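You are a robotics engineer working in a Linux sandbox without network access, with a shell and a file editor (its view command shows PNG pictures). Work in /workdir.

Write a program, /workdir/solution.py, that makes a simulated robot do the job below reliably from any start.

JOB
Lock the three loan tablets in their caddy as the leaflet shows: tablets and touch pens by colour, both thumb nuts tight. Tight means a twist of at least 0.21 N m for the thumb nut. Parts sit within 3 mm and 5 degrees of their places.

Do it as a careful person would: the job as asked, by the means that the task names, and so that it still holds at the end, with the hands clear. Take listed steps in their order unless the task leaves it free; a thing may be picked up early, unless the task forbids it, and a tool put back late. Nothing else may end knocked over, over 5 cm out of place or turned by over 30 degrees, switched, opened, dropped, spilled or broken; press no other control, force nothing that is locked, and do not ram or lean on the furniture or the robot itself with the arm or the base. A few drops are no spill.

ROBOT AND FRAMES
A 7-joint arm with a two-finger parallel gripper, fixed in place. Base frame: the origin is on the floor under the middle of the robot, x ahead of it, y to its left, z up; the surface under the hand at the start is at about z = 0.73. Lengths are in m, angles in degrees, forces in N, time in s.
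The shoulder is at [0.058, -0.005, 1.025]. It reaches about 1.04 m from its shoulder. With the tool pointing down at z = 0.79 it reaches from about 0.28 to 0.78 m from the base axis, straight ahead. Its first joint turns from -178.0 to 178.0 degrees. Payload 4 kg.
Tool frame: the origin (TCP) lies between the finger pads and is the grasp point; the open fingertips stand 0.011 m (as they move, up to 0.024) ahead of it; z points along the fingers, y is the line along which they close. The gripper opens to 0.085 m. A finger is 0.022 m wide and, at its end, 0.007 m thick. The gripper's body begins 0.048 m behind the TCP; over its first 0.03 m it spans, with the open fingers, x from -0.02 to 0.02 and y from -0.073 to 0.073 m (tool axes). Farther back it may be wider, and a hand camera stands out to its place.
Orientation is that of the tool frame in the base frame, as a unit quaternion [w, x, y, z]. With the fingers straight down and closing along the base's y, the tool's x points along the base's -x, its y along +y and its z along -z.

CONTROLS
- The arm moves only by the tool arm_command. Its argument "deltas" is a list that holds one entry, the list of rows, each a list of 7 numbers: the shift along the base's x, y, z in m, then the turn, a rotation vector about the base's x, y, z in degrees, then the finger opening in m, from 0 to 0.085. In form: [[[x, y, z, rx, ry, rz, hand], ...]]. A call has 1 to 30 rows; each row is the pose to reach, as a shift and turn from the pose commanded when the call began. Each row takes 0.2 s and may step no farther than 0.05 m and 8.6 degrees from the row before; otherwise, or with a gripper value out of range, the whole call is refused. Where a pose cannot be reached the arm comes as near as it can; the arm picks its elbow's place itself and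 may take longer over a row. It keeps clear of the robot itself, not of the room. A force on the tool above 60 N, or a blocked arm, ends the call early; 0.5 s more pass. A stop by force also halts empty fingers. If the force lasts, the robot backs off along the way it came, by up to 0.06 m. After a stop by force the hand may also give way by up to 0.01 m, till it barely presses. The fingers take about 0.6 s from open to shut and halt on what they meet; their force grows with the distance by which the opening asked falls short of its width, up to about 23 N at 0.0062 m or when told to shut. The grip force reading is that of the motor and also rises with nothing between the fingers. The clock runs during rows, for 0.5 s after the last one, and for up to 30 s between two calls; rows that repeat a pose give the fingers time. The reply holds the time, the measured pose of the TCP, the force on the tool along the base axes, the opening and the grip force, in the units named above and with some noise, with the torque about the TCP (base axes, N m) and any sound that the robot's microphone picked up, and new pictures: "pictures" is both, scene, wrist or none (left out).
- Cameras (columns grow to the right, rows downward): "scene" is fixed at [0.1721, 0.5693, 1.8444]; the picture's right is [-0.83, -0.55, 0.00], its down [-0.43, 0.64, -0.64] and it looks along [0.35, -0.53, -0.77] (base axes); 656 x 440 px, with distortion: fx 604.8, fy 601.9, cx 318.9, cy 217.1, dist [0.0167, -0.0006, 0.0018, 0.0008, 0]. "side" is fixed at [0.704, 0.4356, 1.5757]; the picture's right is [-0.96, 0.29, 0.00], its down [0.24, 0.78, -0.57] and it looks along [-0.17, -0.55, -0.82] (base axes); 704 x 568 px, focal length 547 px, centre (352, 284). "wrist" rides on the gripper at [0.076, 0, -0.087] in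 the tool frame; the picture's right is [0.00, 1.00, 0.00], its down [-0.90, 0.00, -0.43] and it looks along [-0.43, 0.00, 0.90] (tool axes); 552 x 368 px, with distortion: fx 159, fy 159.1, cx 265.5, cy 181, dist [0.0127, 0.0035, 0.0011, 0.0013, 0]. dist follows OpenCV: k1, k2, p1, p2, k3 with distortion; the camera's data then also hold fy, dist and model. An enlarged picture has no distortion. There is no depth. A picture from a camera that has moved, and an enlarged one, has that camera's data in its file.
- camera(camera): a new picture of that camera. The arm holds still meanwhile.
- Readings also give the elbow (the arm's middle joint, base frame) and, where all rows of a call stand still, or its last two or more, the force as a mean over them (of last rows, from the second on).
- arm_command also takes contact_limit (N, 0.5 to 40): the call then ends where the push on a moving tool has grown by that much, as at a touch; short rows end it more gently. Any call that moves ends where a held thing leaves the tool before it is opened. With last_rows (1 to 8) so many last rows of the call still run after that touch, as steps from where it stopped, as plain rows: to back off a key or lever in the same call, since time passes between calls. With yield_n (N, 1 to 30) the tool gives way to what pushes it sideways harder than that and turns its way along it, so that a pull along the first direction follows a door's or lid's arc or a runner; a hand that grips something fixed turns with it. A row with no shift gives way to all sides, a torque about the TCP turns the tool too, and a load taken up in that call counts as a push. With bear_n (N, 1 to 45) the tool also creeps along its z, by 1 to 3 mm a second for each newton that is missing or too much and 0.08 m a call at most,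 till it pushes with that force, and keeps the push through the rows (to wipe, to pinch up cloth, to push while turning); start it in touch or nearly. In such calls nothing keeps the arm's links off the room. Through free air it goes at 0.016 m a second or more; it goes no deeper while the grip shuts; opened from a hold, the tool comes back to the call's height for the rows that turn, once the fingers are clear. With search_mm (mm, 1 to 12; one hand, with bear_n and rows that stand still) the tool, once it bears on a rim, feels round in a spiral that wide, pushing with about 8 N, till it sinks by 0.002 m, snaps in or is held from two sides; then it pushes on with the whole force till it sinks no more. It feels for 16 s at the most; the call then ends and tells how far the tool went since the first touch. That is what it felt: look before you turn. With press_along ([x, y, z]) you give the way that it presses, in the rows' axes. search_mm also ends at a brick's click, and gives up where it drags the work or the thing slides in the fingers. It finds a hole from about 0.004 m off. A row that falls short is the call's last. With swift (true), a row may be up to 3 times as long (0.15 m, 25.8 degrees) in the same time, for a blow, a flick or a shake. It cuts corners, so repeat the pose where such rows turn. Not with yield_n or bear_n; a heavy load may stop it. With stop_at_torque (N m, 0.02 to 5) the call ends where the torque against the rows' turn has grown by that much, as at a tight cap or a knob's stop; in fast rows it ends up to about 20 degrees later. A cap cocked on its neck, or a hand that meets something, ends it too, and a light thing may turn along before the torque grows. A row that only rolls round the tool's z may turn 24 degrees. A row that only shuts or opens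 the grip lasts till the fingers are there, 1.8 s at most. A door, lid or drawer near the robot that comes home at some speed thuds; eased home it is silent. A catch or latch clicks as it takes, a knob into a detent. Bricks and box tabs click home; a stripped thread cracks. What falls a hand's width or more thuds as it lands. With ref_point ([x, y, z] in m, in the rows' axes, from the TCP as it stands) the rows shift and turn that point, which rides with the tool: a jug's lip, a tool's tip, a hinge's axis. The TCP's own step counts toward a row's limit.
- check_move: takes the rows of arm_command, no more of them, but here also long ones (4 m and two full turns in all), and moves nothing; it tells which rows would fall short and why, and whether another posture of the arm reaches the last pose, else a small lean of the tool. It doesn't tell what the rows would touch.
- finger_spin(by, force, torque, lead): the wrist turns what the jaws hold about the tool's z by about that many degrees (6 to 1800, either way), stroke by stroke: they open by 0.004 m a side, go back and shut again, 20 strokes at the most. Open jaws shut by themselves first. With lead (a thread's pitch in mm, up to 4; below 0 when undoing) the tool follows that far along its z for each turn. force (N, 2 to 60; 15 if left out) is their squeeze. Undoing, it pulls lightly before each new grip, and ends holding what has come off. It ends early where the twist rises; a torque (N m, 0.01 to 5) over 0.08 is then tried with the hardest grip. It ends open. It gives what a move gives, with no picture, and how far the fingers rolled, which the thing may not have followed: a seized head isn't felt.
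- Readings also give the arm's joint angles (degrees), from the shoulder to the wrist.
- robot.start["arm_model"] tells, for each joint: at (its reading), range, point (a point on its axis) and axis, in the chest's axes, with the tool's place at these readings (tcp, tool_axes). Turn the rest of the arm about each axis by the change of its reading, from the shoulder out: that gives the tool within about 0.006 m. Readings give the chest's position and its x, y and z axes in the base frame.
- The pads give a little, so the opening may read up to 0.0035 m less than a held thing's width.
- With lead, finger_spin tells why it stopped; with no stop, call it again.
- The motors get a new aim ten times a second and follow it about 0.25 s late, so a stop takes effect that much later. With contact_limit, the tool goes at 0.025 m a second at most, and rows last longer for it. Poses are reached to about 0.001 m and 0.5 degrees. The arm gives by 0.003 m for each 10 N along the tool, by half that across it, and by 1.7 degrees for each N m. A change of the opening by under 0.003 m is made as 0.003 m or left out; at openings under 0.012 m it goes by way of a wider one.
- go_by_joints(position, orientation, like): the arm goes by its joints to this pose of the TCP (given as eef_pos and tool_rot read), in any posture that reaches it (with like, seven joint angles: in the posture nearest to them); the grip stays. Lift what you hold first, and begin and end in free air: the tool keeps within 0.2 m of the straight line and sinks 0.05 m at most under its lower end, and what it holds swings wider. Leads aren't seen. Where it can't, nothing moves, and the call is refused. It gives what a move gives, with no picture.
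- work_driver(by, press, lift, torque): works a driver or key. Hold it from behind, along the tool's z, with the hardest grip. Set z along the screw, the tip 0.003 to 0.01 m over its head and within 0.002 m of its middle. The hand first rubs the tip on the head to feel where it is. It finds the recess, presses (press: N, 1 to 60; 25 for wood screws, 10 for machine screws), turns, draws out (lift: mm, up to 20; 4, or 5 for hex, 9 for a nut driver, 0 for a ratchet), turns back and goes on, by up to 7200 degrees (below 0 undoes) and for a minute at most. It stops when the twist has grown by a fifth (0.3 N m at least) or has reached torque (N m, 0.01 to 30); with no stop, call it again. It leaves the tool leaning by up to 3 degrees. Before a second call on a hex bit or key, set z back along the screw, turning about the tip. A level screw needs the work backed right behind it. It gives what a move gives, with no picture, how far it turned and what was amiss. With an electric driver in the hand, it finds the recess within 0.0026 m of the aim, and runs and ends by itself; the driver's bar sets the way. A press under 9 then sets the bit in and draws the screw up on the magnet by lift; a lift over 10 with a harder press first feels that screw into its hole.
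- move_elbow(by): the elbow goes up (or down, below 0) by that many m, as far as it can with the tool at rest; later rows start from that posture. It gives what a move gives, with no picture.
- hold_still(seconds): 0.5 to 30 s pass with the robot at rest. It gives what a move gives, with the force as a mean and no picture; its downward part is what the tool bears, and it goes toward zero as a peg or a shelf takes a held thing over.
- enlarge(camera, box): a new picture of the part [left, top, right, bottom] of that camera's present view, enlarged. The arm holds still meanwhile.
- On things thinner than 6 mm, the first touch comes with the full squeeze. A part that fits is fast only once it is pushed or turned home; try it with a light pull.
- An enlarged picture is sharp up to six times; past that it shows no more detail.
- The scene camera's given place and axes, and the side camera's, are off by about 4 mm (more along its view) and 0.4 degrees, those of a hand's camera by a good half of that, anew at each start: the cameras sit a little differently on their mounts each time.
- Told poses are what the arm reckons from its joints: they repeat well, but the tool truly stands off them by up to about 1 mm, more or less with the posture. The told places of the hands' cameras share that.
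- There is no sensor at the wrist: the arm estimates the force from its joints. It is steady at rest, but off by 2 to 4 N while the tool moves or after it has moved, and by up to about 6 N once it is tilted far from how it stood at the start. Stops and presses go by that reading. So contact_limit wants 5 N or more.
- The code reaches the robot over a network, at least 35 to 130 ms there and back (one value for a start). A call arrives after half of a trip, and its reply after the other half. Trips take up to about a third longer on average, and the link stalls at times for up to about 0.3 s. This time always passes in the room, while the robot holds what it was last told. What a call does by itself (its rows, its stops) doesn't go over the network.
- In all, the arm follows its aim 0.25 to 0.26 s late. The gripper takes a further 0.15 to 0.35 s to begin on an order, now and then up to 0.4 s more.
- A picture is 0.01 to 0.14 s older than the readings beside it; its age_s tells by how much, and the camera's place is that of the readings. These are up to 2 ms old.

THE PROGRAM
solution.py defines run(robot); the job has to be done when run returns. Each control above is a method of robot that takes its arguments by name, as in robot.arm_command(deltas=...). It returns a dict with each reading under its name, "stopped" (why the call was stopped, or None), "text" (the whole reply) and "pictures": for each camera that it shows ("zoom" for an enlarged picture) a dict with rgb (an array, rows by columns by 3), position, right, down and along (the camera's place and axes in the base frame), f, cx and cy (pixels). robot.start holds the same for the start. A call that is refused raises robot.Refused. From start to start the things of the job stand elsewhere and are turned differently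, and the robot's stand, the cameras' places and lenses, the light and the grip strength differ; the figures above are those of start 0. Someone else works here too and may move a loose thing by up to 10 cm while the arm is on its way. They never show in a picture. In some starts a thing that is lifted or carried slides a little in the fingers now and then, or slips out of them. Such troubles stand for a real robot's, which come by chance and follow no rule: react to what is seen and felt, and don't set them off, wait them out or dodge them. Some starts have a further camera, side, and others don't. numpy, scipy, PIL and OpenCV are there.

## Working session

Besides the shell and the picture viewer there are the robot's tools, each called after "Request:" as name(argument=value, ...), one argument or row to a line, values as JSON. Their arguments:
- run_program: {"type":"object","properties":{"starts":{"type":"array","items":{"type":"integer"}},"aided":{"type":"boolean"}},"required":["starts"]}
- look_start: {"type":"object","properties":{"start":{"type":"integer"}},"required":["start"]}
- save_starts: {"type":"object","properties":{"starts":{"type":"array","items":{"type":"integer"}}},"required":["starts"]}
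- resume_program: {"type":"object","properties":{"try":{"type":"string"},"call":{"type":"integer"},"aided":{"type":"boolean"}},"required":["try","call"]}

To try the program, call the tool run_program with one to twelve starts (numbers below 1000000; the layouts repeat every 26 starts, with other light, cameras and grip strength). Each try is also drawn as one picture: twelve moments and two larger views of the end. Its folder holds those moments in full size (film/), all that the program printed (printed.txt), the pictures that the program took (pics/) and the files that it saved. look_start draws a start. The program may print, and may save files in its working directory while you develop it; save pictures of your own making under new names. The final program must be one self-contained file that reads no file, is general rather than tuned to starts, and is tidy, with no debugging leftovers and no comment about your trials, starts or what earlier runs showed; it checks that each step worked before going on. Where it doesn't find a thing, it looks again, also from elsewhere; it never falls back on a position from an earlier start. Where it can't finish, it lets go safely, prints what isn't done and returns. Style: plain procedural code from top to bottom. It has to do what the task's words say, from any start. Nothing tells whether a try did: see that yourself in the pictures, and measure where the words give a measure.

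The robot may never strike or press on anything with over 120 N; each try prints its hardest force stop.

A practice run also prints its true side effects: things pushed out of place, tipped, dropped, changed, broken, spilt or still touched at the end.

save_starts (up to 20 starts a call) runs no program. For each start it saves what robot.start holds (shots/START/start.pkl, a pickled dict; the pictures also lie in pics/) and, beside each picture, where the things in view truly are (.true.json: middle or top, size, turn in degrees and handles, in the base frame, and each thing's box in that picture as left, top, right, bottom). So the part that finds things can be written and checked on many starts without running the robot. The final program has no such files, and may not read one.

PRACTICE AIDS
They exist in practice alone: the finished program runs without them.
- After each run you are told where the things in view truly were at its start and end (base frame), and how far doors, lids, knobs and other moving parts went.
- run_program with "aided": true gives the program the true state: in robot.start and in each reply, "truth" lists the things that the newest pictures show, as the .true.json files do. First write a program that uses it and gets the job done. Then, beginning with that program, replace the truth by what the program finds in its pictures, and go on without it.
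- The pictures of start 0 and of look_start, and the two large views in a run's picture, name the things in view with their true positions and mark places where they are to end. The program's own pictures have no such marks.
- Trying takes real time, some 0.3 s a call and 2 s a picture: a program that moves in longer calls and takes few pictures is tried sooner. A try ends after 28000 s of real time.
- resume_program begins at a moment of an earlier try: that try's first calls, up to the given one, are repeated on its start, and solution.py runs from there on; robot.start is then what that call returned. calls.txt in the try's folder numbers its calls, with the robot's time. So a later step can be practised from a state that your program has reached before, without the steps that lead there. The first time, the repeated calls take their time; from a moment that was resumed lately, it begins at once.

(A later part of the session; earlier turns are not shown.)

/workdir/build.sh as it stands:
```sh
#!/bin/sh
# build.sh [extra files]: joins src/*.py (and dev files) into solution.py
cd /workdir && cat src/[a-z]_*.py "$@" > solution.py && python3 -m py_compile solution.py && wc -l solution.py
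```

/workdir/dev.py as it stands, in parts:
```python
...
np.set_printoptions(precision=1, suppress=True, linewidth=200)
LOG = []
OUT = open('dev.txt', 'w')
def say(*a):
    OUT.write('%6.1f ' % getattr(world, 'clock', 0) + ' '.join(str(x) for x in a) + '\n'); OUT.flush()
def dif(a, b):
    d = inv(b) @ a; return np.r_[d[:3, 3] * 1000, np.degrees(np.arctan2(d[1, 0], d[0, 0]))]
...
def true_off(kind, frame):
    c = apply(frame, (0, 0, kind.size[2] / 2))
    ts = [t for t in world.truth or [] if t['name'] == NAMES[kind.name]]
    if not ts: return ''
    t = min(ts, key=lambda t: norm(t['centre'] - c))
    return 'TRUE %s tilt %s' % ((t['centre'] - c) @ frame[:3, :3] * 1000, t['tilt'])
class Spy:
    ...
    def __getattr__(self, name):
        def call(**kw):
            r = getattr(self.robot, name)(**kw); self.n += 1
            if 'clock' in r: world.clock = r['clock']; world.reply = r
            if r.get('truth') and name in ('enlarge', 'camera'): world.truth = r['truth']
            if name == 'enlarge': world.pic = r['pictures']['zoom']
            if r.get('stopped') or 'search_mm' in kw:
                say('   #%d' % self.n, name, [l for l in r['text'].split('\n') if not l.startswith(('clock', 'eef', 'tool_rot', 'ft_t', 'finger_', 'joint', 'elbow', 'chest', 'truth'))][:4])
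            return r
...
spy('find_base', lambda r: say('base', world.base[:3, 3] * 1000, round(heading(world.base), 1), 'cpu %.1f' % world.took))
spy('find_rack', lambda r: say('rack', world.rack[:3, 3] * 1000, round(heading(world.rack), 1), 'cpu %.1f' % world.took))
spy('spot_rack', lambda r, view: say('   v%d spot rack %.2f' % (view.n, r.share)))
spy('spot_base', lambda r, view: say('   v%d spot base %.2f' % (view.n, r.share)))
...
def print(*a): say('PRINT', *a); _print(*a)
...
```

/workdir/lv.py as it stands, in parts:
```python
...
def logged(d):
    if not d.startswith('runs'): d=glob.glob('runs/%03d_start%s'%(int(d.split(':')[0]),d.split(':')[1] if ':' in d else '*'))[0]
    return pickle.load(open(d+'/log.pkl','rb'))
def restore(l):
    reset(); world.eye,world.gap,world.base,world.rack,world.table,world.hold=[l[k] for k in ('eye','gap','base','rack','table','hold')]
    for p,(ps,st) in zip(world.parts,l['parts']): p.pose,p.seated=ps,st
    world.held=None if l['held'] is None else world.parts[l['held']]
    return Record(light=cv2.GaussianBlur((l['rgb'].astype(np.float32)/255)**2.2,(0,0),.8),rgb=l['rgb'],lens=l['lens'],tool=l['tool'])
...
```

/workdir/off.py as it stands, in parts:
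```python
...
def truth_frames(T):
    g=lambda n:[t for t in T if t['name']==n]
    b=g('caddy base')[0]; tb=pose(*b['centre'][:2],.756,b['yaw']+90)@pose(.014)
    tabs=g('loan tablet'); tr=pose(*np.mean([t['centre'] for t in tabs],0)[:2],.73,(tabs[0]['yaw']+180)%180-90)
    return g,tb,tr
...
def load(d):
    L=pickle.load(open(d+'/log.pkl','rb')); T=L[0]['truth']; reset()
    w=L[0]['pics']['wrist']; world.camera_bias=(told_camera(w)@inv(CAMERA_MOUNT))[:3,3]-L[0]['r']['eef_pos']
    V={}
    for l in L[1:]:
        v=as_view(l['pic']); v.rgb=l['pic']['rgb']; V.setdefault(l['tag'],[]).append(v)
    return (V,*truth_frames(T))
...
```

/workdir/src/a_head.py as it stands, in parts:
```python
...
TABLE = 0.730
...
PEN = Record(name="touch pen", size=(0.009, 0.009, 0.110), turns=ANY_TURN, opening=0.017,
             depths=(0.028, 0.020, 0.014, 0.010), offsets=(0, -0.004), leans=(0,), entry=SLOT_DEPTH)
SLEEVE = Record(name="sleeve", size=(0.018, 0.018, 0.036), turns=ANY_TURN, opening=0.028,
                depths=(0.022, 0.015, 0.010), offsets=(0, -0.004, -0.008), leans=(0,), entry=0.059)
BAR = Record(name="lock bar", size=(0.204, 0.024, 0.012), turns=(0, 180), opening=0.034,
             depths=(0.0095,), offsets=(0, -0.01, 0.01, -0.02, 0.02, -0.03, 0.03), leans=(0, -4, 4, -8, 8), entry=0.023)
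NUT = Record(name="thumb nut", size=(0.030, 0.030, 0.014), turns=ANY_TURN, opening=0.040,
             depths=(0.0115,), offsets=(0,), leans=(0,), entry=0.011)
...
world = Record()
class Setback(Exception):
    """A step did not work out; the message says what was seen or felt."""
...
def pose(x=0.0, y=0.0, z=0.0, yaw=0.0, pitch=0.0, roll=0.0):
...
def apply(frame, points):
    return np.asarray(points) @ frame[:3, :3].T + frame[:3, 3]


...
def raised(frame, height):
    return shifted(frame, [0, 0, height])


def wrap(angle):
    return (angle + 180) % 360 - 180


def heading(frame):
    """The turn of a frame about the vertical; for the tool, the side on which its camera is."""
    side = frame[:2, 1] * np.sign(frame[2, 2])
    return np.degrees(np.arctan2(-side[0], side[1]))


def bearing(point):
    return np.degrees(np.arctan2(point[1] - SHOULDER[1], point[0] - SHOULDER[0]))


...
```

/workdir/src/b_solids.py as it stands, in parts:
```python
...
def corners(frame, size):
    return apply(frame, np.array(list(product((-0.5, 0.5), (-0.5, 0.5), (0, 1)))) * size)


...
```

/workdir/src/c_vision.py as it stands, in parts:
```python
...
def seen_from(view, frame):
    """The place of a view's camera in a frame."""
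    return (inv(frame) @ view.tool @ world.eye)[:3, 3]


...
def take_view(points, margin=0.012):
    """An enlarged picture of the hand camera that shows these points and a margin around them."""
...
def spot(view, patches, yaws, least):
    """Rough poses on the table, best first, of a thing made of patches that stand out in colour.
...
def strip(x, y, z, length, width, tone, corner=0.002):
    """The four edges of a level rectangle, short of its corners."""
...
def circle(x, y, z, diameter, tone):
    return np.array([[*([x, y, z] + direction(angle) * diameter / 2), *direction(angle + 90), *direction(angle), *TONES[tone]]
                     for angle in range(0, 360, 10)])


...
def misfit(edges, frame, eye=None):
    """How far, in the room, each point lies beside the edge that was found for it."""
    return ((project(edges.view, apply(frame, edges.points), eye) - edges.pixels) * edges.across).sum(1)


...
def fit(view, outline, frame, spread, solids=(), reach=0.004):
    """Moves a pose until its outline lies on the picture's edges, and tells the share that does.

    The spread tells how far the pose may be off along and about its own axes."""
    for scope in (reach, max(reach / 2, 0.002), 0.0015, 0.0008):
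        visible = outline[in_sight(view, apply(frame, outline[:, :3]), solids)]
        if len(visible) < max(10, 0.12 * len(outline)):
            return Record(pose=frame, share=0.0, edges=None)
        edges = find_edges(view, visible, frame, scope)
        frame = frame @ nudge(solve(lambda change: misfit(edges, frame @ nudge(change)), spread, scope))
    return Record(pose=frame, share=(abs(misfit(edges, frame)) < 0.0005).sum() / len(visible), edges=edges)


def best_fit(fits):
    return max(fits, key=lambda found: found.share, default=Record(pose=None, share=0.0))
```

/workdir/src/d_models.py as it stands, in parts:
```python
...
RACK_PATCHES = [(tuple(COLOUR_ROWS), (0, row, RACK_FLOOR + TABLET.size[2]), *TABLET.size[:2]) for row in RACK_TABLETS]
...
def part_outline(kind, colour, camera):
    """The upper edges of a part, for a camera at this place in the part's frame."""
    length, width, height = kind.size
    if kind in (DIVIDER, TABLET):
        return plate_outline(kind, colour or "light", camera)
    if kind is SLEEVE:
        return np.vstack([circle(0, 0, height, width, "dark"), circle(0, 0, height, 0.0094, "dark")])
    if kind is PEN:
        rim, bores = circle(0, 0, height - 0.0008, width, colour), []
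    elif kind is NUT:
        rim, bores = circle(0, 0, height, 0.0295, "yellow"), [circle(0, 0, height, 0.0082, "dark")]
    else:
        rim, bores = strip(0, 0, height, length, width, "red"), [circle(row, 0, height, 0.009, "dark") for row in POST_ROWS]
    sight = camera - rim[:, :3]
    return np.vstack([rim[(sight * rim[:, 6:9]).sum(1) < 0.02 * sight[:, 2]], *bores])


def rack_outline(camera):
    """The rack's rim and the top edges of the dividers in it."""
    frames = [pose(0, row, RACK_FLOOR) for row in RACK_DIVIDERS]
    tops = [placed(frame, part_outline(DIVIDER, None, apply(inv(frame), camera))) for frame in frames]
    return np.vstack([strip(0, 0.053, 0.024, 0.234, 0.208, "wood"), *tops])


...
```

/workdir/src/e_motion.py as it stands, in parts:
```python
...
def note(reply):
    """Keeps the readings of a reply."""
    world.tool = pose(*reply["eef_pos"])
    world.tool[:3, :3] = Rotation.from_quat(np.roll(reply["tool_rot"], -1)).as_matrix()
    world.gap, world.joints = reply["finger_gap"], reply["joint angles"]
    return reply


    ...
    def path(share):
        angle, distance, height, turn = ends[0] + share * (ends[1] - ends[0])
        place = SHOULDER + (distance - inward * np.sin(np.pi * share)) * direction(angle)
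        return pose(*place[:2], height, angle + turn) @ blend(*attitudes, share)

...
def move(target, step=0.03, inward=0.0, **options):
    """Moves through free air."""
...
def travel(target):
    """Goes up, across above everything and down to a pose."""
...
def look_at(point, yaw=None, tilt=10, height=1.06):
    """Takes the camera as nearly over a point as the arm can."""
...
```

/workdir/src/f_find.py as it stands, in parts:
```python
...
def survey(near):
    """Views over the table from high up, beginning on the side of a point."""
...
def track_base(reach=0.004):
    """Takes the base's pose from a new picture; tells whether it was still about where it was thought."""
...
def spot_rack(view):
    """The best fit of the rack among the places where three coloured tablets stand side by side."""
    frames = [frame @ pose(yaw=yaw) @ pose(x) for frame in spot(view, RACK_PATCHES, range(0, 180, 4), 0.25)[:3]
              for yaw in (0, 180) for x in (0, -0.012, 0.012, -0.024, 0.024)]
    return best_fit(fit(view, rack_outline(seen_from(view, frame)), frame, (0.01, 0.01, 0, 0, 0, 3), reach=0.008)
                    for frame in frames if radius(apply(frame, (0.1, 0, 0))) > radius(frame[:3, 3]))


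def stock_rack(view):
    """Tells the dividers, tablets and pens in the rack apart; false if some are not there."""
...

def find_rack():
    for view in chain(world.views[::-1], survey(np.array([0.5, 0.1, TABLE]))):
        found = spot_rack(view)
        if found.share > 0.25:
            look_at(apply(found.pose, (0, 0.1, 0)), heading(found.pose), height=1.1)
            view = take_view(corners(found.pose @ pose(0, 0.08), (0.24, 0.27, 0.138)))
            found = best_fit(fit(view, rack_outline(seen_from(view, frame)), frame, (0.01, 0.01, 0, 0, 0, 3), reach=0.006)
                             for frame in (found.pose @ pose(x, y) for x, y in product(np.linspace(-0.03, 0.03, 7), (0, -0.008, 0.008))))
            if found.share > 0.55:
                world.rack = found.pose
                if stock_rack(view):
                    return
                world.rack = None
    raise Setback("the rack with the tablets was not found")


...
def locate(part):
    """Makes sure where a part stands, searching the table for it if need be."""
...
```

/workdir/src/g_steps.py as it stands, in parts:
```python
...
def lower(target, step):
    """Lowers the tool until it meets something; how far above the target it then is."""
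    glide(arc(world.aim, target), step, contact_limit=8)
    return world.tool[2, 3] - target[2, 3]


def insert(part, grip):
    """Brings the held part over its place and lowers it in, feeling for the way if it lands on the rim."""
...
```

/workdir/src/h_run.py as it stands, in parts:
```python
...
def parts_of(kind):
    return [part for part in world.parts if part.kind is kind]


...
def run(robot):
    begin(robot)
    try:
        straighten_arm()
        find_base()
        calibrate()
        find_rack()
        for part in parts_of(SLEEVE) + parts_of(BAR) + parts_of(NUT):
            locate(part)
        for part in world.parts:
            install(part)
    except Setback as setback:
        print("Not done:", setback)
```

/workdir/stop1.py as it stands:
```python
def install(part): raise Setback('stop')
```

View /workdir/pics/t.png

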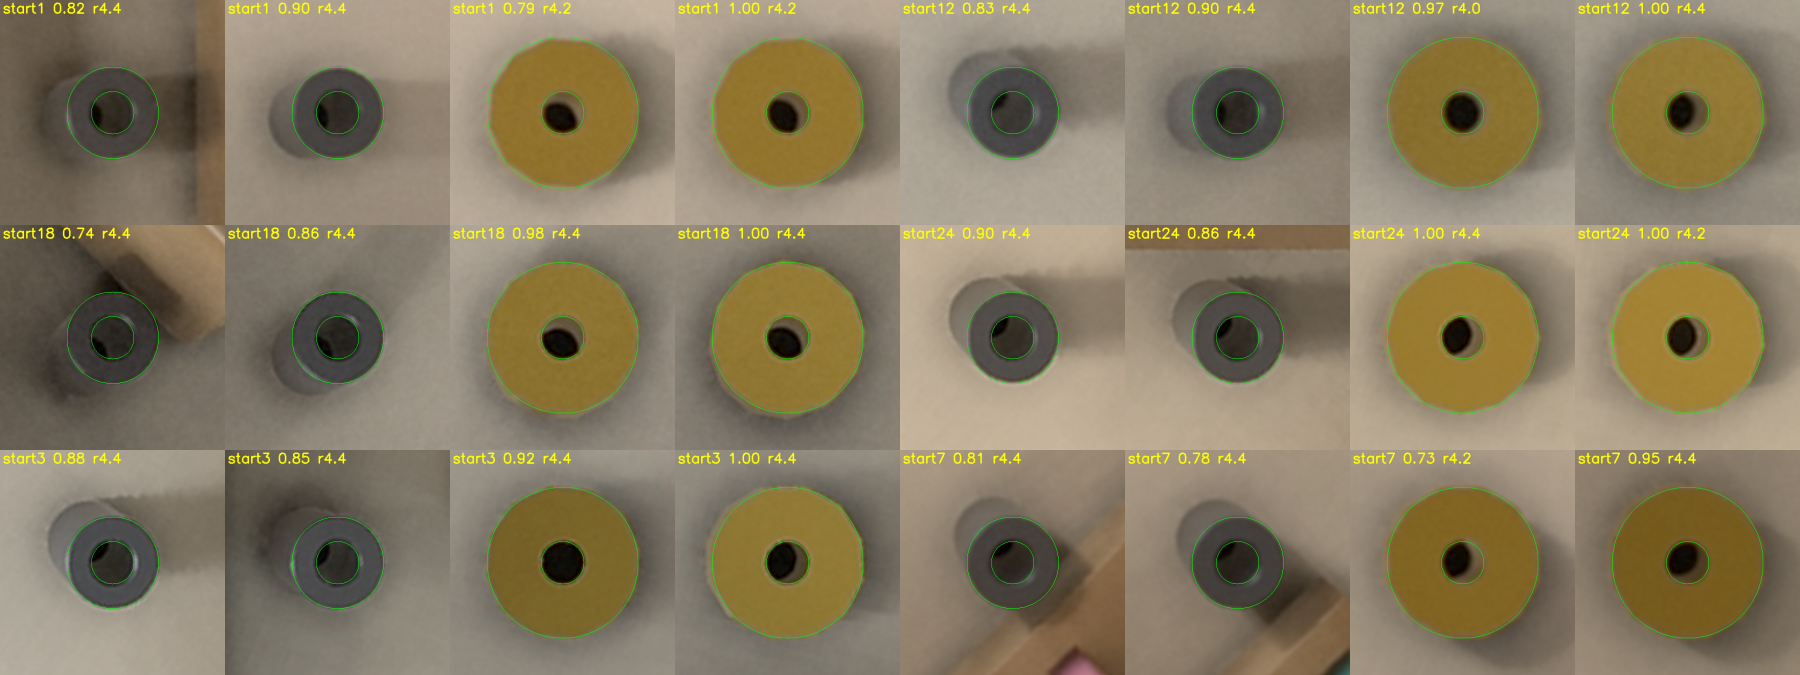

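```bash
cd /workdir && export OMP_NUM_THREADS=1 OPENBLAS_NUM_THREADS=1 && python3 - <<'E'
import re
def sub(f,a,b):
    s=open(f).read(); assert s.count(a)==1,(f,a,s.count(a)); open(f,'w').write(s.replace(a,b))
sub('src/c_vision.py','''            return Record(pose=frame, share=0.0, edges=None)
''','''            return Record(pose=frame, share=0.0, support=0.0, edges=None)
''')
sub('src/c_vision.py','''    return Record(pose=frame, share=(abs(misfit(edges, frame)) < 0.0005).sum() / len(visible), edges=edges)
''','''    count = (abs(misfit(edges, frame)) < np.maximum(0.0005, 0.7 * norm(edges.across, axis=1))).sum()
    return Record(pose=frame, share=count / len(visible), support=count / len(outline), edges=edges)
''')
sub('src/c_vision.py','''    """Moves a pose until its outline lies on the picture's edges, and tells the share that does.

    The spread tells how far the pose may be off along and about its own axes."""''','''    """Moves a pose until its outline lies on the picture's edges.

    The spread tells how far the pose may be off along and about its own axes.  The result tells the
    share of the visible outline that fits, and the support: the share of the whole outline."""''')
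sub('src/c_vision.py','''    return max(fits, key=lambda found: found.share, default=Record(pose=None, share=0.0))''','''    return max(fits, key=lambda found: found.support, default=Record(pose=None, share=0.0, support=0.0))''')
sub('src/d_models.py','''    if kind is SLEEVE:
        return np.vstack([circle(0, 0, height, width, "dark"), circle(0, 0, height, 0.0094, "dark")])
    if kind is PEN:
        rim, bores = circle(0, 0, height - 0.0008, width, colour), []
    elif kind is NUT:
        rim, bores = circle(0, 0, height, 0.0295, "yellow"), [circle(0, 0, height, 0.0082, "dark")]
''','''    if kind is PEN:
        rim, bores = circle(0, 0, height - 0.0008, width, colour), []
    elif kind is SLEEVE:
        rim, bores = circle(0, 0, height, width, "dark"), [circle(0, 0, height, 0.0087, "dark")]
    elif kind is NUT:
        rim, bores = circle(0, 0, height, 0.0295, "yellow"), [circle(0, 0, height, 0.0085, "dark")]
''')
sub('src/h_run.py','''        for part in parts_of(SLEEVE) + parts_of(BAR) + parts_of(NUT):
            locate(part)
        for part in world.parts:
            install(part)
''','''        for part in world.parts[:10]:
            install(part)
        for part in world.parts[10:]:
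            locate(part)
        for part in world.parts[10:]:
            install(part)
''')
sub('src/f_find.py','''        if found.share > 0.25:
            look_at(apply(found.pose''','''        if found.support > 0.15:
            look_at(apply(found.pose''')
E
cat > /tmp/a.py <<'E'
import sys; sys.path.insert(0,'/workdir')
from lv import *
for r in ('20:3','20:0'):
    L=logged(r)
    g,tb,tr=truth_frames(L[0]['truth']) if 0 else (None,None,None)
    rack=L[-1]['rack']
    for n,l in enumerate(L):
        if 'survey' in l['tag'] and n<14:
            v=restore(l); t=time.time(); f=spot_rack(v)
            print(r,n,'%.2f %.2f'%(f.share,f.support),None if f.pose is None else dif(f.pose,rack),'%.1f'%(time.time()-t))
            print('    ',[dif(x,rack).round().tolist() for x in spot(v, RACK_PATCHES, range(0, 180, 4), 0.25)[:3]])
E
python3 /tmp/a.py
```

```text
20:3 0 0.60 0.60 [ 2.76  3.79 -0.5  -0.1 ] 5.2
     [[41.0, 288.0, -0.0, 88.0], [38.0, 239.0, -0.0, 92.0], [-1.0, 1.0, -0.0, 0.0]]
20:3 8 0.64 0.64 [ 0.46 -1.31  0.    0.01] 6.6
     [[40.0, 289.0, 0.0, 88.0], [37.0, 237.0, 0.0, 92.0], [-3.0, -3.0, 0.0, 0.0]]
20:3 10 0.66 0.66 [-2.39 -0.03  0.    0.01] 7.4
     [[-7.0, -0.0, 0.0, 0.0], [21.0, 3.0, 0.0, 4.0], [49.0, 3.0, 0.0, 4.0]]
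20:3 12 0.67 0.67 [-2.09  0.09  0.    0.04] 7.0
     [[-6.0, 0.0, 0.0, 0.0], [48.0, 3.0, 0.0, 4.0], [-5.0, 6.0, 0.0, 176.0]]
20:3 13 0.64 0.64 [ 0.77 -1.49  0.    0.04] 6.7
     [[35.0, 281.0, 0.0, 92.0], [37.0, 213.0, 0.0, 88.0], [-3.0, -3.0, 0.0, 0.0]]
20:0 0 0.76 0.76 [ 1.4  -1.23 -0.55  0.08] 6.6
     [[-2.0, -0.0, -1.0, 0.0], [65.0, -1.0, -1.0, 176.0], [-63.0, 1.0, -1.0, 176.0]]
20:0 8 0.78 0.78 [-0.   -0.56  0.    0.02] 5.9
     [[-4.0, -1.0, 0.0, 0.0], [-71.0, -3.0, 0.0, 4.0], [-57.0, 2.0, 0.0, 176.0]]
20:0 9 0.00 0.00 None 4.6
     []
20:0 10 0.00 0.00 None 6.6
     []
20:0 11 0.79 0.52 [-0.65 -0.34  0.   -0.02] 6.9
     [[-11.0, -1.0, 0.0, 0.0], [-89.0, -3.0, 0.0, 4.0], [-53.0, -2.0, 0.0, 4.0]]
```

```bash
cd /workdir && export OMP_NUM_THREADS=1 OPENBLAS_NUM_THREADS=1 && cat > sub.py <<'E'
import re
def sub(f,a,b):
    f=f if '/' in f or f.endswith('.py') else [g for g in __import__('glob').glob('/workdir/src/%s_*.py'%f)][0]
    s=open(f).read(); assert s.count(a)==1,(f,a,s.count(a)); open(f,'w').write(s.replace(a,b))
def func(f,name,new):
    """replaces a top-level function"""
    f=f if '/' in f or f.endswith('.py') else [g for g in __import__('glob').glob('/workdir/src/%s_*.py'%f)][0]
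    s=open(f).read(); m=re.search(r'^def %s\(.*?(?=^(?:def |# ---|@|[A-Z_]+ = )|\Z)'%name,s,re.S|re.M); assert m,name
    open(f,'w').write(s[:m.start()]+(new.strip('\n')+'\n\n\n' if new.strip() else '')+s[m.end():])
E
python3 - <<'E'
from sub import *
func('f','spot_rack','''
def fit_rack(view, frames):
    return best_fit(fit(view, rack_outline(seen_from(view, frame)), frame, (0.01, 0.01, 0, 0, 0, 3), reach=0.007) for frame in frames)


def spot_rack(view):
    """The pose of the rack if it shows at a place where three coloured tablets stand side by side."""
    for frame in spot(view, RACK_PATCHES, range(0, 180, 4), 0.25)[:8]:
        outward = frame @ pose(yaw=0 if abs(wrap(heading(frame) - bearing(frame[:3, 3]))) < 90 else 180)
        found = fit_rack(view, [outward @ pose(x) for x in (0, -0.012, 0.012, -0.024, 0.024)])
        if found.support > 0.35:
            return found.pose
    return None
''')
func('f','find_rack','''
def find_rack():
    for view in chain(world.views[::-1], survey(np.array([0.5, 0.1, TABLE]))):
        rough = spot_rack(view)
        if rough is not None:
            look_at(apply(rough, (0, 0.1, 0)), heading(rough), height=1.1)
            view = take_view(corners(rough @ pose(0, 0.08), (0.24, 0.27, 0.138)))
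            found = fit_rack(view, [rough @ pose(x, y) for x, y in product(np.linspace(-0.03, 0.03, 7), (0, -0.008, 0.008))])
            if found.support > 0.45:
                world.rack = found.pose
                if stock_rack(view):
                    return
                world.rack = None
    raise Setback("the rack with the tablets was not found")
''')
sub('dev.py',"""say('   v%d spot rack %.2f' % (view.n, r.share))""","""say('   v%d spot rack' % view.n, r is not None)""")
E
cat > stop2.py <<'E'
_inst = install
def install(part):
    if part.kind is SLEEVE: raise Setback('stop')
    _inst(part)
E
sh build.sh dev.py
```

```text
1157 solution.py
```

Request:
run_program(
  starts=[0,3],
  aided=true,
)

```text
start 0: the program ran to its end; ended at 138 s after 40 calls; force stops 0; side effects: caddy divider3 is still touched; picture: runs/021_start0/film.png
truly, at the start (base frame, m): caddy base middle [0.627, -0.327, 0.815], turned -90.0 degrees; loan tablet middle [0.605, -0.017, 0.803], turned -90.0 degrees; loan tablet middle [0.605, 0.015, 0.803], turned -90.0 degrees; loan tablet middle [0.605, 0.048, 0.803], turned -90.0 degrees; divider middle [0.605, 0.08, 0.776], turned -90.0 degrees; divider middle [0.605, 0.107, 0.776], turned -90.0 degrees; divider middle [0.605, 0.134, 0.776], turned -90.0 degrees; divider middle [0.605, 0.161, 0.776], turned -90.0 degrees; touch pen middle [0.63, 0.22, 0.789], turned -90.0 degrees; touch pen middle [0.67, 0.22, 0.789], turned -90.0 degrees; touch pen middle [0.71, 0.22, 0.789], turned -90.0 degrees; lock bar middle [0.652, -0.162, 0.736], turned 9.0 degrees; spacer sleeve middle [0.744, 0.222, 0.748], turned 137.0 degrees; spacer sleeve middle [0.739, 0.18, 0.748], turned -32.0 degrees;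 thumb nut middle [0.429, -0.193, 0.737], turned 105.0 degrees; thumb nut middle [0.445, -0.104, 0.737], turned -85.0 degrees
truly, at the end (base frame, m): caddy base middle [0.625, -0.329, 0.815], turned -89.0 degrees; loan tablet middle [0.605, -0.017, 0.803], turned -90.0 degrees; loan tablet middle [0.605, 0.015, 0.803], turned -90.0 degrees; loan tablet middle [0.605, 0.048, 0.803], turned -90.0 degrees; divider middle [0.605, 0.08, 0.776], turned -90.0 degrees; divider middle [0.605, 0.107, 0.776], turned -90.0 degrees; divider middle [0.605, 0.134, 0.776], turned -90.0 degrees; divider middle [0.641, -0.389, 0.778], turned -89.0 degrees; touch pen middle [0.63, 0.22, 0.789], turned -90.0 degrees; touch pen middle [0.67, 0.22, 0.789], turned -90.0 degrees; touch pen middle [0.71, 0.22, 0.789], turned -90.0 degrees; lock bar middle [0.652, -0.162, 0.736], turned 9.0 degrees; spacer sleeve middle [0.744, 0.222, 0.748], turned 137.0 degrees; spacer sleeve middle [0.739, 0.18, 0.748], turned -32.0 degrees; thumb nut middle [0.429, -0.193, 0.737], turned 105.0 degrees; thumb nut middle [0.445, -0.104, 0.737], turned -85.0 degrees
Not done: it does not go in

start 3: the program ran to its end; ended at 130 s after 39 calls; force stops 0; side effects: caddy divider3 is still touched; picture: runs/021_start3/film.png
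truly, at the start (base frame, m): caddy base middle [0.608, -0.114, 0.815], turned 82.0 degrees; loan tablet middle [0.605, 0.183, 0.803], turned -90.0 degrees; loan tablet middle [0.605, 0.215, 0.803], turned -90.0 degrees; loan tablet middle [0.605, 0.248, 0.803], turned -90.0 degrees; divider middle [0.605, 0.28, 0.776], turned -90.0 degrees; divider middle [0.605, 0.307, 0.776], turned -90.0 degrees; divider middle [0.605, 0.334, 0.776], turned -90.0 degrees; divider middle [0.605, 0.361, 0.776], turned -90.0 degrees; touch pen middle [0.63, 0.42, 0.789], turned -90.0 degrees; touch pen middle [0.67, 0.42, 0.789], turned -90.0 degrees; touch pen middle [0.71, 0.42, 0.789], turned -90.0 degrees; lock bar middle [0.459, 0.058, 0.736], turned -177.0 degrees; spacer sleeve middle [0.441, 0.296, 0.748], turned -86.0 degrees; spacer sleeve middle [0.745, 0.31, 0.748], turned -104.0 degrees; thumb nut middle [0.317, 0.07, 0.737], turned -70.0 degrees; thumb nut middle [0.588, 0.131, 0.737], turned 43.0 degrees
truly, at the end (base frame, m): caddy base middle [0.611, -0.115, 0.815], turned 85.0 degrees; loan tablet middle [0.605, 0.183, 0.803], turned -90.0 degrees; loan tablet middle [0.605, 0.215, 0.803], turned -90.0 degrees; loan tablet middle [0.605, 0.248, 0.803], turned -90.0 degrees; divider middle [0.605, 0.28, 0.776], turned -90.0 degrees; divider middle [0.605, 0.307, 0.776], turned -90.0 degrees; divider middle [0.605, 0.334, 0.776], turned -90.0 degrees; divider middle [0.603, -0.054, 0.779], turned -95.0 degrees; touch pen middle [0.63, 0.42, 0.789], turned -90.0 degrees; touch pen middle [0.67, 0.42, 0.789], turned -90.0 degrees; touch pen middle [0.71, 0.42, 0.789], turned -90.0 degrees; lock bar middle [0.459, 0.058, 0.736], turned -177.0 degrees; spacer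 sleeve middle [0.441, 0.296, 0.748], turned -86.0 degrees; spacer sleeve middle [0.745, 0.31, 0.748], turned -104.0 degrees; thumb nut middle [0.317, 0.07, 0.737], turned -70.0 degrees; thumb nut middle [0.588, 0.131, 0.737], turned 43.0 degrees
Not done: it does not go in
```

```bash
cd /workdir && cat runs/021_start0/dev.txt runs/021_start3/dev.txt | cut -c1-420; python3 lv.py 21:0/8-10+21:3/8-10 3 400
```

```text
  12.6    v0 spot base 0.87
  22.9    v1 base [-1.7 -0.2 -1.4  0. ] 0.93
  22.9 base [ 642.1 -327.3  756. ] 0.3 cpu 4.7
  45.2 calibrated [ 0.1  0.8 -3. ] [-0.08, -0.09, 0.11] f 0.32% table -0.1 cpu 5.3
  45.2    v0 spot rack True
  56.6 rack [605.   15.6 729.9] -0.1 cpu 6.6
  56.6 INSTALL divider None [  0. -60.] call 19
  60.5    v8 divider [-0.2 -0.3  0.   0. ] 0.88 TRUE [ 0.   0.  -0.4] tilt 0
  60.5   grip (32, 0.018, -0.018, 0) 0 0 ease 3.2 cpu 1.6
  67.0    v9 divider [0.6 0.  0.  0. ] 0.88 TRUE [-0.6 -0.  -0.4] tilt 0
  80.2   taken gap 0.004 hold [0.2 0.  0.2] q [40.4, 16.5, 20.8, 103.2, 10.8, 32.1, -29.6] call 29
  92.7    v10 base [-0.4  0.   0.7 -0. ] 0.86
  92.7    held TRUE [-1.3  0.5 -4.5] tilt 2 q [-49.1, 46.7, -7.7, 81.3, -31.4, 32.9, 69.0]
  98.7    lowered, left -0.3 [ 1.3 -0.5] [-0.06, -0.52, 0.05] F [3.6, 0.6, 1.9] call 35
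 101.1    lowered, left 4.0 [2.  0.9] [-0.06, -0.63, 0.05] F [1.4, 1.8, 5.6] call 36
 117.9    #37 arm_command ['ft_force: [-2.1, -0.3, 10.4]', 'mean force: [0.19, 0.06, 8.24]', 'the tool went since the first touch: [-0.0002, 0.0008, -0.0003]']
 119.5    lowered, left 3.6 [1.9 1.2] [0.1, -0.15, -0.8] F [-4.4, 0.2, 15.1] call 38
 136.2    #39 arm_command ['ft_force: [-6.1, -0.4, 8.6]', 'mean force: [-1.17, -1.41, 7.75]', 'the tool went since the first touch: [0.0005, 0.0005, -0.0004]']
 137.8    lowered, left 3.3 [1.7 0.5] [0.07, 0.12, 0.61] F [-8.0, 0.9, 12.2] call 40
 137.8 PRINT Not done: it does not go in
 137.8 END
  12.9    v0 spot base 0.97
  20.3    v1 base [-0.9 -0.  -0.7  0. ] 0.96
  20.3 base [ 597.  -110.2  756. ] 171.9 cpu 4.0
  40.9 calibrated [ 2.8  0.3 -0.9] [-0.12, -0.06, -0.08] f 0.98% table 0.6 cpu 5.0
  40.9    v0 spot rack True
  51.6 rack [605.4 215.5 730.6] -0.1 cpu 6.9
  51.6 INSTALL divider None [  0. -60.] call 19
  55.6    v8 divider [ 0.3 -0.1  0.  -0. ] 0.88 TRUE [-1.  -0.1 -1.1] tilt 0
  55.6   grip (32, 0.018, -0.018, 0) 0 180 ease 3.0 cpu 2.2
  62.3    v9 divider [-0.5  0.1  0.   0.1] 1.00 TRUE [-0.5 -0.1 -1.1] tilt 0
  75.2   taken gap 0.0041 hold [ 0.8  0.  -0.2] q [74.7, 37.1, 52.2, 81.6, -14.4, 46.3, -28.8] call 29
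  84.7    v10 base [0.3 0.1 1.  0.1] 0.94
  84.7    held TRUE [-1.6 -0.2 -6.6] tilt 3 q [-4.9, 28.4, -0.3, 121.5, -43.9, -2.4, 41.2]
  90.7    lowered, left 0.8 [1.5 0.1] [-0.18, -0.46, 0.15] F [3.7, 1.1, -1.3] call 34
  93.0    #35 arm_command ['ft_force: [-0.7, 1.9, 0.4]', "stopped in row 9: the force on the tool changed by as much as was asked; the commanded pose now lies on the row's line, as far along as the tool got"]
  93.0    lowered, left 6.9 [ 3.8 -0. ] [-0.11, -0.94, 0.19] F [-0.7, 1.9, 0.4] call 35
 110.1    #36 arm_command ['ft_force: [-0.7, 2.5, 6.1]', 'mean force: [-0.9, 1.61, 6.33]', 'the tool went since the first touch: [-0.0012, -0.0009, -0.002]']
 111.9    lowered, left 4.7 [ 2.5 -0. ] [-0.11, 0.01, -0.03] F [-2.3, 2.0, 13.4] call 37
 128.6    #38 arm_command ['ft_force: [-5.6, 3.6, 5.4]', 'mean force: [-1.23, 1.58, 6.46]', 'the tool went since the first touch: [0.0005, -0.0015, -0.0001]']
 130.2    #39 arm_command ['ft_force: [-2.1, 3.9, 1.9]', "stopped in row 5: the force on the tool changed by as much as was asked; the commanded pose now lies on the row's line, as far along as the tool got"]
 130.2    lowered, left 4.5 [ 2.3 -0.1] [-0.03, -0.11, 0.47] F [-2.1, 3.9, 1.9] call 39
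 130.2 PRINT Not done: it does not go in
 130.2 END
```

View /workdir/pics/t.png

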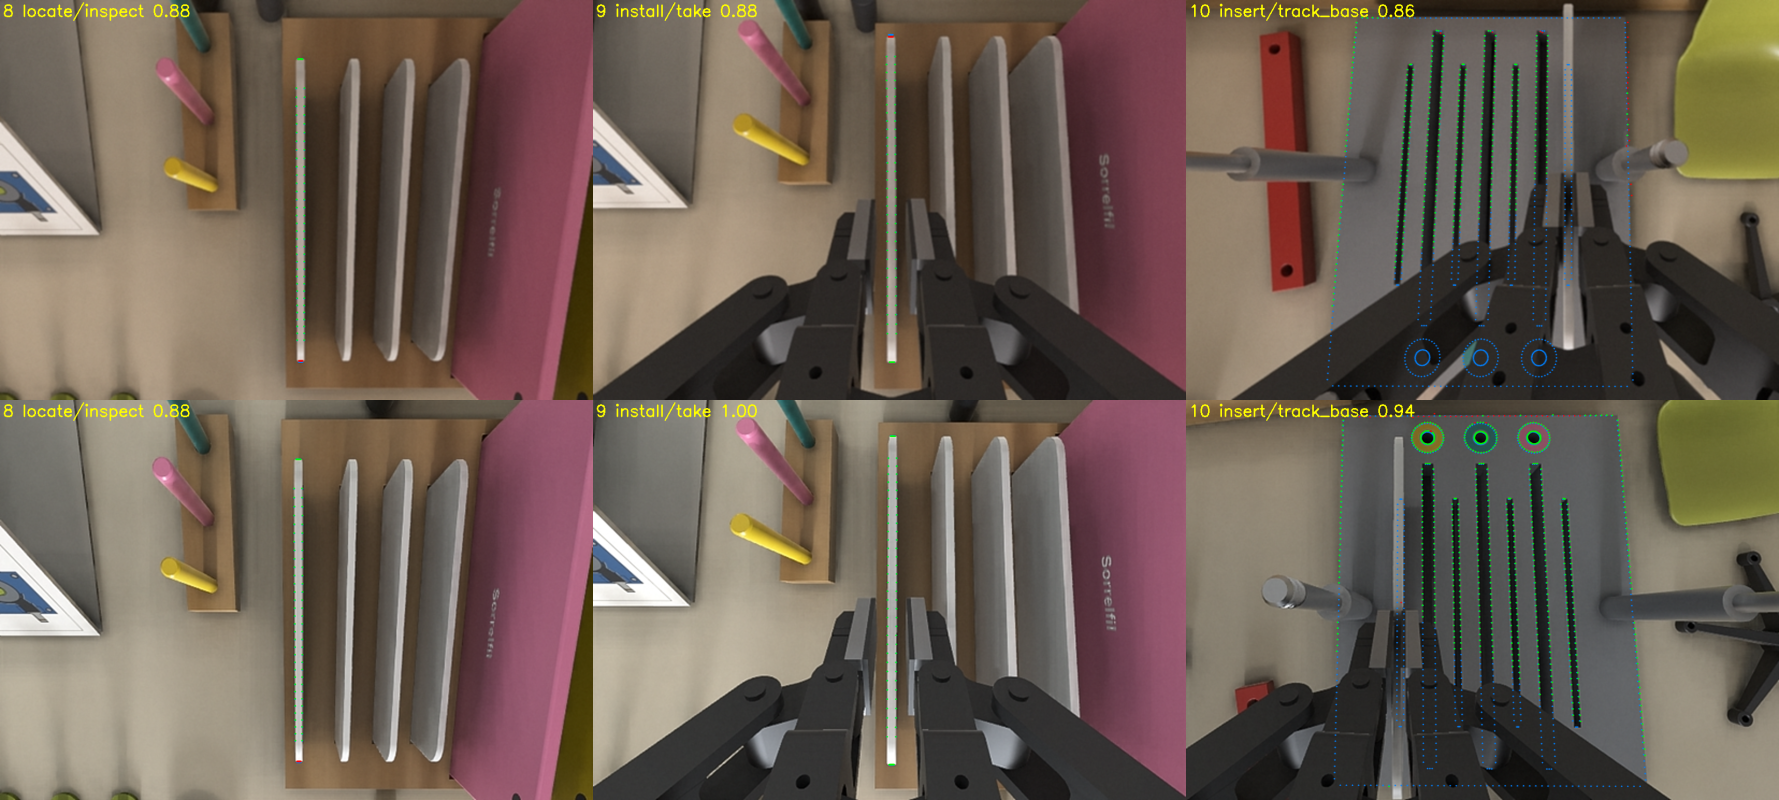

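```bash
cd /workdir && cat runs/021_start0/calls.txt | cut -c1-200 | sed -n 18,42p; python3 - <<'E'
import pickle
L=pickle.load(open('/workdir/runs/021_start0/log.pkl','rb'))
print([t for t in L[10]['truth'] if t['name']=='divider'])
print([t for t in L[9]['truth'] if t['name']=='divider'])
E
```

```text
18 56.6 s arm_command
19 56.7 s enlarge
20 60.5 s arm_command
21 60.6 s enlarge
22 64.4 s arm_command
23 67.0 s arm_command
24 67.1 s enlarge
25 68.7 s arm_command
26 71.7 s arm_command
27 73.3 s arm_command
28 76.7 s arm_command
29 80.2 s arm_command
30 84.7 s arm_command
31 89.0 s arm_command
32 92.7 s arm_command
33 92.8 s enlarge
34 94.7 s arm_command
35 98.7 s arm_command
36 101.1 s arm_command
37 117.9 s arm_command
38 119.5 s arm_command
39 136.2 s arm_command
40 137.8 s arm_command
[{'name': 'divider', 'centre': [0.605, 0.08, 0.776], 'size': [0.004, 0.16, 0.085], 'yaw': -90.0, 'tilt': 0, 'foot_top_z': [0.734, 0.819]}, {'name': 'divider', 'centre': [0.605, 0.107, 0.776], 'size': [0.004, 0.16, 0.085], 'yaw': -90.0, 'tilt': 0, 'foot_top_z': [0.734, 0.819]}, {'name': 'divider', 'centre': [0.605, 0.134, 0.776], 'size': [0.004, 0.16, 0.085], 'yaw': -90.0, 'tilt': 0, 'foot_top_z': [0.734, 0.819]}, {'name': 'divider', 'centre': [0.64, -0.387, 0.806], 'size': [0.004, 0.16, 0.085], 'yaw': -90.0, 'tilt': 2, 'foot_top_z': [0.761, 0.852]}]
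[{'name': 'divider', 'centre': [0.605, 0.08, 0.776], 'size': [0.004, 0.16, 0.085], 'yaw': -90.0, 'tilt': 0, 'foot_top_z': [0.734, 0.819]}, {'name': 'divider', 'centre': [0.605, 0.107, 0.776], 'size': [0.004, 0.16, 0.085], 'yaw': -90.0, 'tilt': 0, 'foot_top_z': [0.734, 0.819]}, {'name': 'divider', 'centre': [0.605, 0.134, 0.776], 'size': [0.004, 0.16, 0.085], 'yaw': -90.0, 'tilt': 0, 'foot_top_z': [0.734, 0.819]}, {'name': 'divider', 'centre': [0.605, 0.161, 0.776], 'size': [0.004, 0.16, 0.085], 'yaw': -90.0, 'tilt': 0, 'foot_top_z': [0.734, 0.819]}]
```

```bash
cd /workdir && python3 - <<'E'
from sub import *
sub('dev.py',"""            if name == 'enlarge': world.pic""","""            if TRACK and getattr(world, 'held', None) is not None and name == 'arm_command':
                c = self.robot.camera(camera='wrist') if TRACK > 1 else r
                world.truth = c['truth']; note(r)
                say('      #%d' % self.n, len(kw['deltas'][0]), 'z %.0f' % (1000 * world.tool[2, 3]), true_off(world.held.kind, world.tool @ inv(world.hold)), r['ft_force'], r['ft_torque'], r['finger_gap'], r['finger_force'])
            if name == 'enlarge': world.pic""")
sub('dev.py',"LOG = []\n","LOG = []\nTRACK = 0\n")
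E
cat > x.py <<'E'
TRACK = 1
_inst = install
def install(part):
    if sum(p.seated for p in world.parts) >= 4: raise Setback('stop')
    _inst(part)
def insert(part, grip):
    kind = part.kind
    def seat():
        return world.base @ part.seat @ pose(yaw=grip.seat) @ world.hold
    travel(raised(seat(), kind.entry + 0.014))
    if not track_base():
        raise Setback("the base is no longer where it was")
    move(raised(seat(), kind.entry + 0.008), 0.004)
    for h in (0.020, 0.016, 0.012, 0.008, 0.004, 0.0):
        if lower(raised(seat(), h), 0.0012) > 0.0015: break
E
sh build.sh dev.py x.py
```

```text
1177 solution.py
```

Request:
run_program(
  starts=[0,3],
  aided=true,
)

```text
start 0: the program ran to its end; ended at 245 s after 103 calls; force stops 0; side effects: caddy divider0 is still touched; picture: runs/022_start0/film.png
truly, at the start (base frame, m): caddy base middle [0.627, -0.327, 0.815], turned -90.0 degrees; loan tablet middle [0.605, -0.017, 0.803], turned -90.0 degrees; loan tablet middle [0.605, 0.015, 0.803], turned -90.0 degrees; loan tablet middle [0.605, 0.048, 0.803], turned -90.0 degrees; divider middle [0.605, 0.08, 0.776], turned -90.0 degrees; divider middle [0.605, 0.107, 0.776], turned -90.0 degrees; divider middle [0.605, 0.134, 0.776], turned -90.0 degrees; divider middle [0.605, 0.161, 0.776], turned -90.0 degrees; touch pen middle [0.63, 0.22, 0.789], turned -90.0 degrees; touch pen middle [0.67, 0.22, 0.789], turned -90.0 degrees; touch pen middle [0.71, 0.22, 0.789], turned -90.0 degrees; lock bar middle [0.652, -0.162, 0.736], turned 9.0 degrees; spacer sleeve middle [0.744, 0.222, 0.748], turned 137.0 degrees; spacer sleeve middle [0.739, 0.18, 0.748], turned -32.0 degrees; thumb nut middle [0.429,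 -0.193, 0.737], turned 105.0 degrees; thumb nut middle [0.445, -0.104, 0.737], turned -85.0 degrees
truly, at the end (base frame, m): caddy base middle [0.627, -0.327, 0.815], turned -90.0 degrees; loan tablet middle [0.605, -0.017, 0.803], turned -90.0 degrees; loan tablet middle [0.605, 0.015, 0.803], turned -90.0 degrees; loan tablet middle [0.605, 0.048, 0.803], turned -90.0 degrees; divider middle [0.605, 0.081, 0.777], turned -90.0 degrees; divider middle [0.642, -0.347, 0.778], turned -90.0 degrees; divider middle [0.641, -0.267, 0.778], turned -90.0 degrees; divider middle [0.641, -0.387, 0.778], turned -90.0 degrees; touch pen middle [0.63, 0.22, 0.789], turned -90.0 degrees; touch pen middle [0.67, 0.22, 0.789], turned -90.0 degrees; touch pen middle [0.71, 0.22, 0.789], turned -90.0 degrees; lock bar middle [0.652, -0.162, 0.736], turned 9.0 degrees; spacer sleeve middle [0.744, 0.222, 0.748], turned 137.0 degrees; spacer sleeve middle [0.739, 0.18, 0.748], turned -32.0 degrees; thumb nut middle [0.429, -0.193, 0.737], turned 105.0 degrees; thumb nut middle [0.445, -0.104, 0.737], turned -85.0 degrees
Not done: the fingers shut to 0.0076

start 3: the program ran to its end; ended at 197 s after 83 calls; force stops 0; side effects: none; picture: runs/022_start3/film.png
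truly, at the start (base frame, m): caddy base middle [0.608, -0.114, 0.815], turned 82.0 degrees; loan tablet middle [0.605, 0.183, 0.803], turned -90.0 degrees; loan tablet middle [0.605, 0.215, 0.803], turned -90.0 degrees; loan tablet middle [0.605, 0.248, 0.803], turned -90.0 degrees; divider middle [0.605, 0.28, 0.776], turned -90.0 degrees; divider middle [0.605, 0.307, 0.776], turned -90.0 degrees; divider middle [0.605, 0.334, 0.776], turned -90.0 degrees; divider middle [0.605, 0.361, 0.776], turned -90.0 degrees; touch pen middle [0.63, 0.42, 0.789], turned -90.0 degrees; touch pen middle [0.67, 0.42, 0.789], turned -90.0 degrees; touch pen middle [0.71, 0.42, 0.789], turned -90.0 degrees; lock bar middle [0.459, 0.058, 0.736], turned -177.0 degrees; spacer sleeve middle [0.441, 0.296, 0.748], turned -86.0 degrees; spacer sleeve middle [0.745, 0.31, 0.748], turned -104.0 degrees; thumb nut middle [0.317, 0.07, 0.737], turned -70.0 degrees; thumb nut middle [0.588, 0.131, 0.737], turned 43.0 degrees
truly, at the end (base frame, m): caddy base middle [0.608, -0.114, 0.815], turned 82.0 degrees; loan tablet middle [0.605, 0.183, 0.803], turned -90.0 degrees; loan tablet middle [0.605, 0.215, 0.803], turned -90.0 degrees; loan tablet middle [0.605, 0.248, 0.803], turned -90.0 degrees; divider middle [0.605, 0.28, 0.777], turned -90.0 degrees; divider middle [0.605, 0.293, 0.794], turned -90.0 degrees; divider middle [0.586, -0.171, 0.778], turned -98.0 degrees; divider middle [0.603, -0.053, 0.778], turned -98.0 degrees; touch pen middle [0.63, 0.42, 0.789], turned -90.0 degrees; touch pen middle [0.67, 0.42, 0.789], turned -90.0 degrees; touch pen middle [0.71, 0.42, 0.789], turned -90.0 degrees; lock bar middle [0.459, 0.058, 0.736], turned -177.0 degrees; spacer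 sleeve middle [0.441, 0.296, 0.748], turned -86.0 degrees; spacer sleeve middle [0.745, 0.31, 0.748], turned -104.0 degrees; thumb nut middle [0.317, 0.07, 0.737], turned -70.0 degrees; thumb nut middle [0.588, 0.131, 0.737], turned 43.0 degrees
Not done: the arm was stopped on its way (stopped in row 6: the held thing left the tool; the commanded pose is now the measured one)
```

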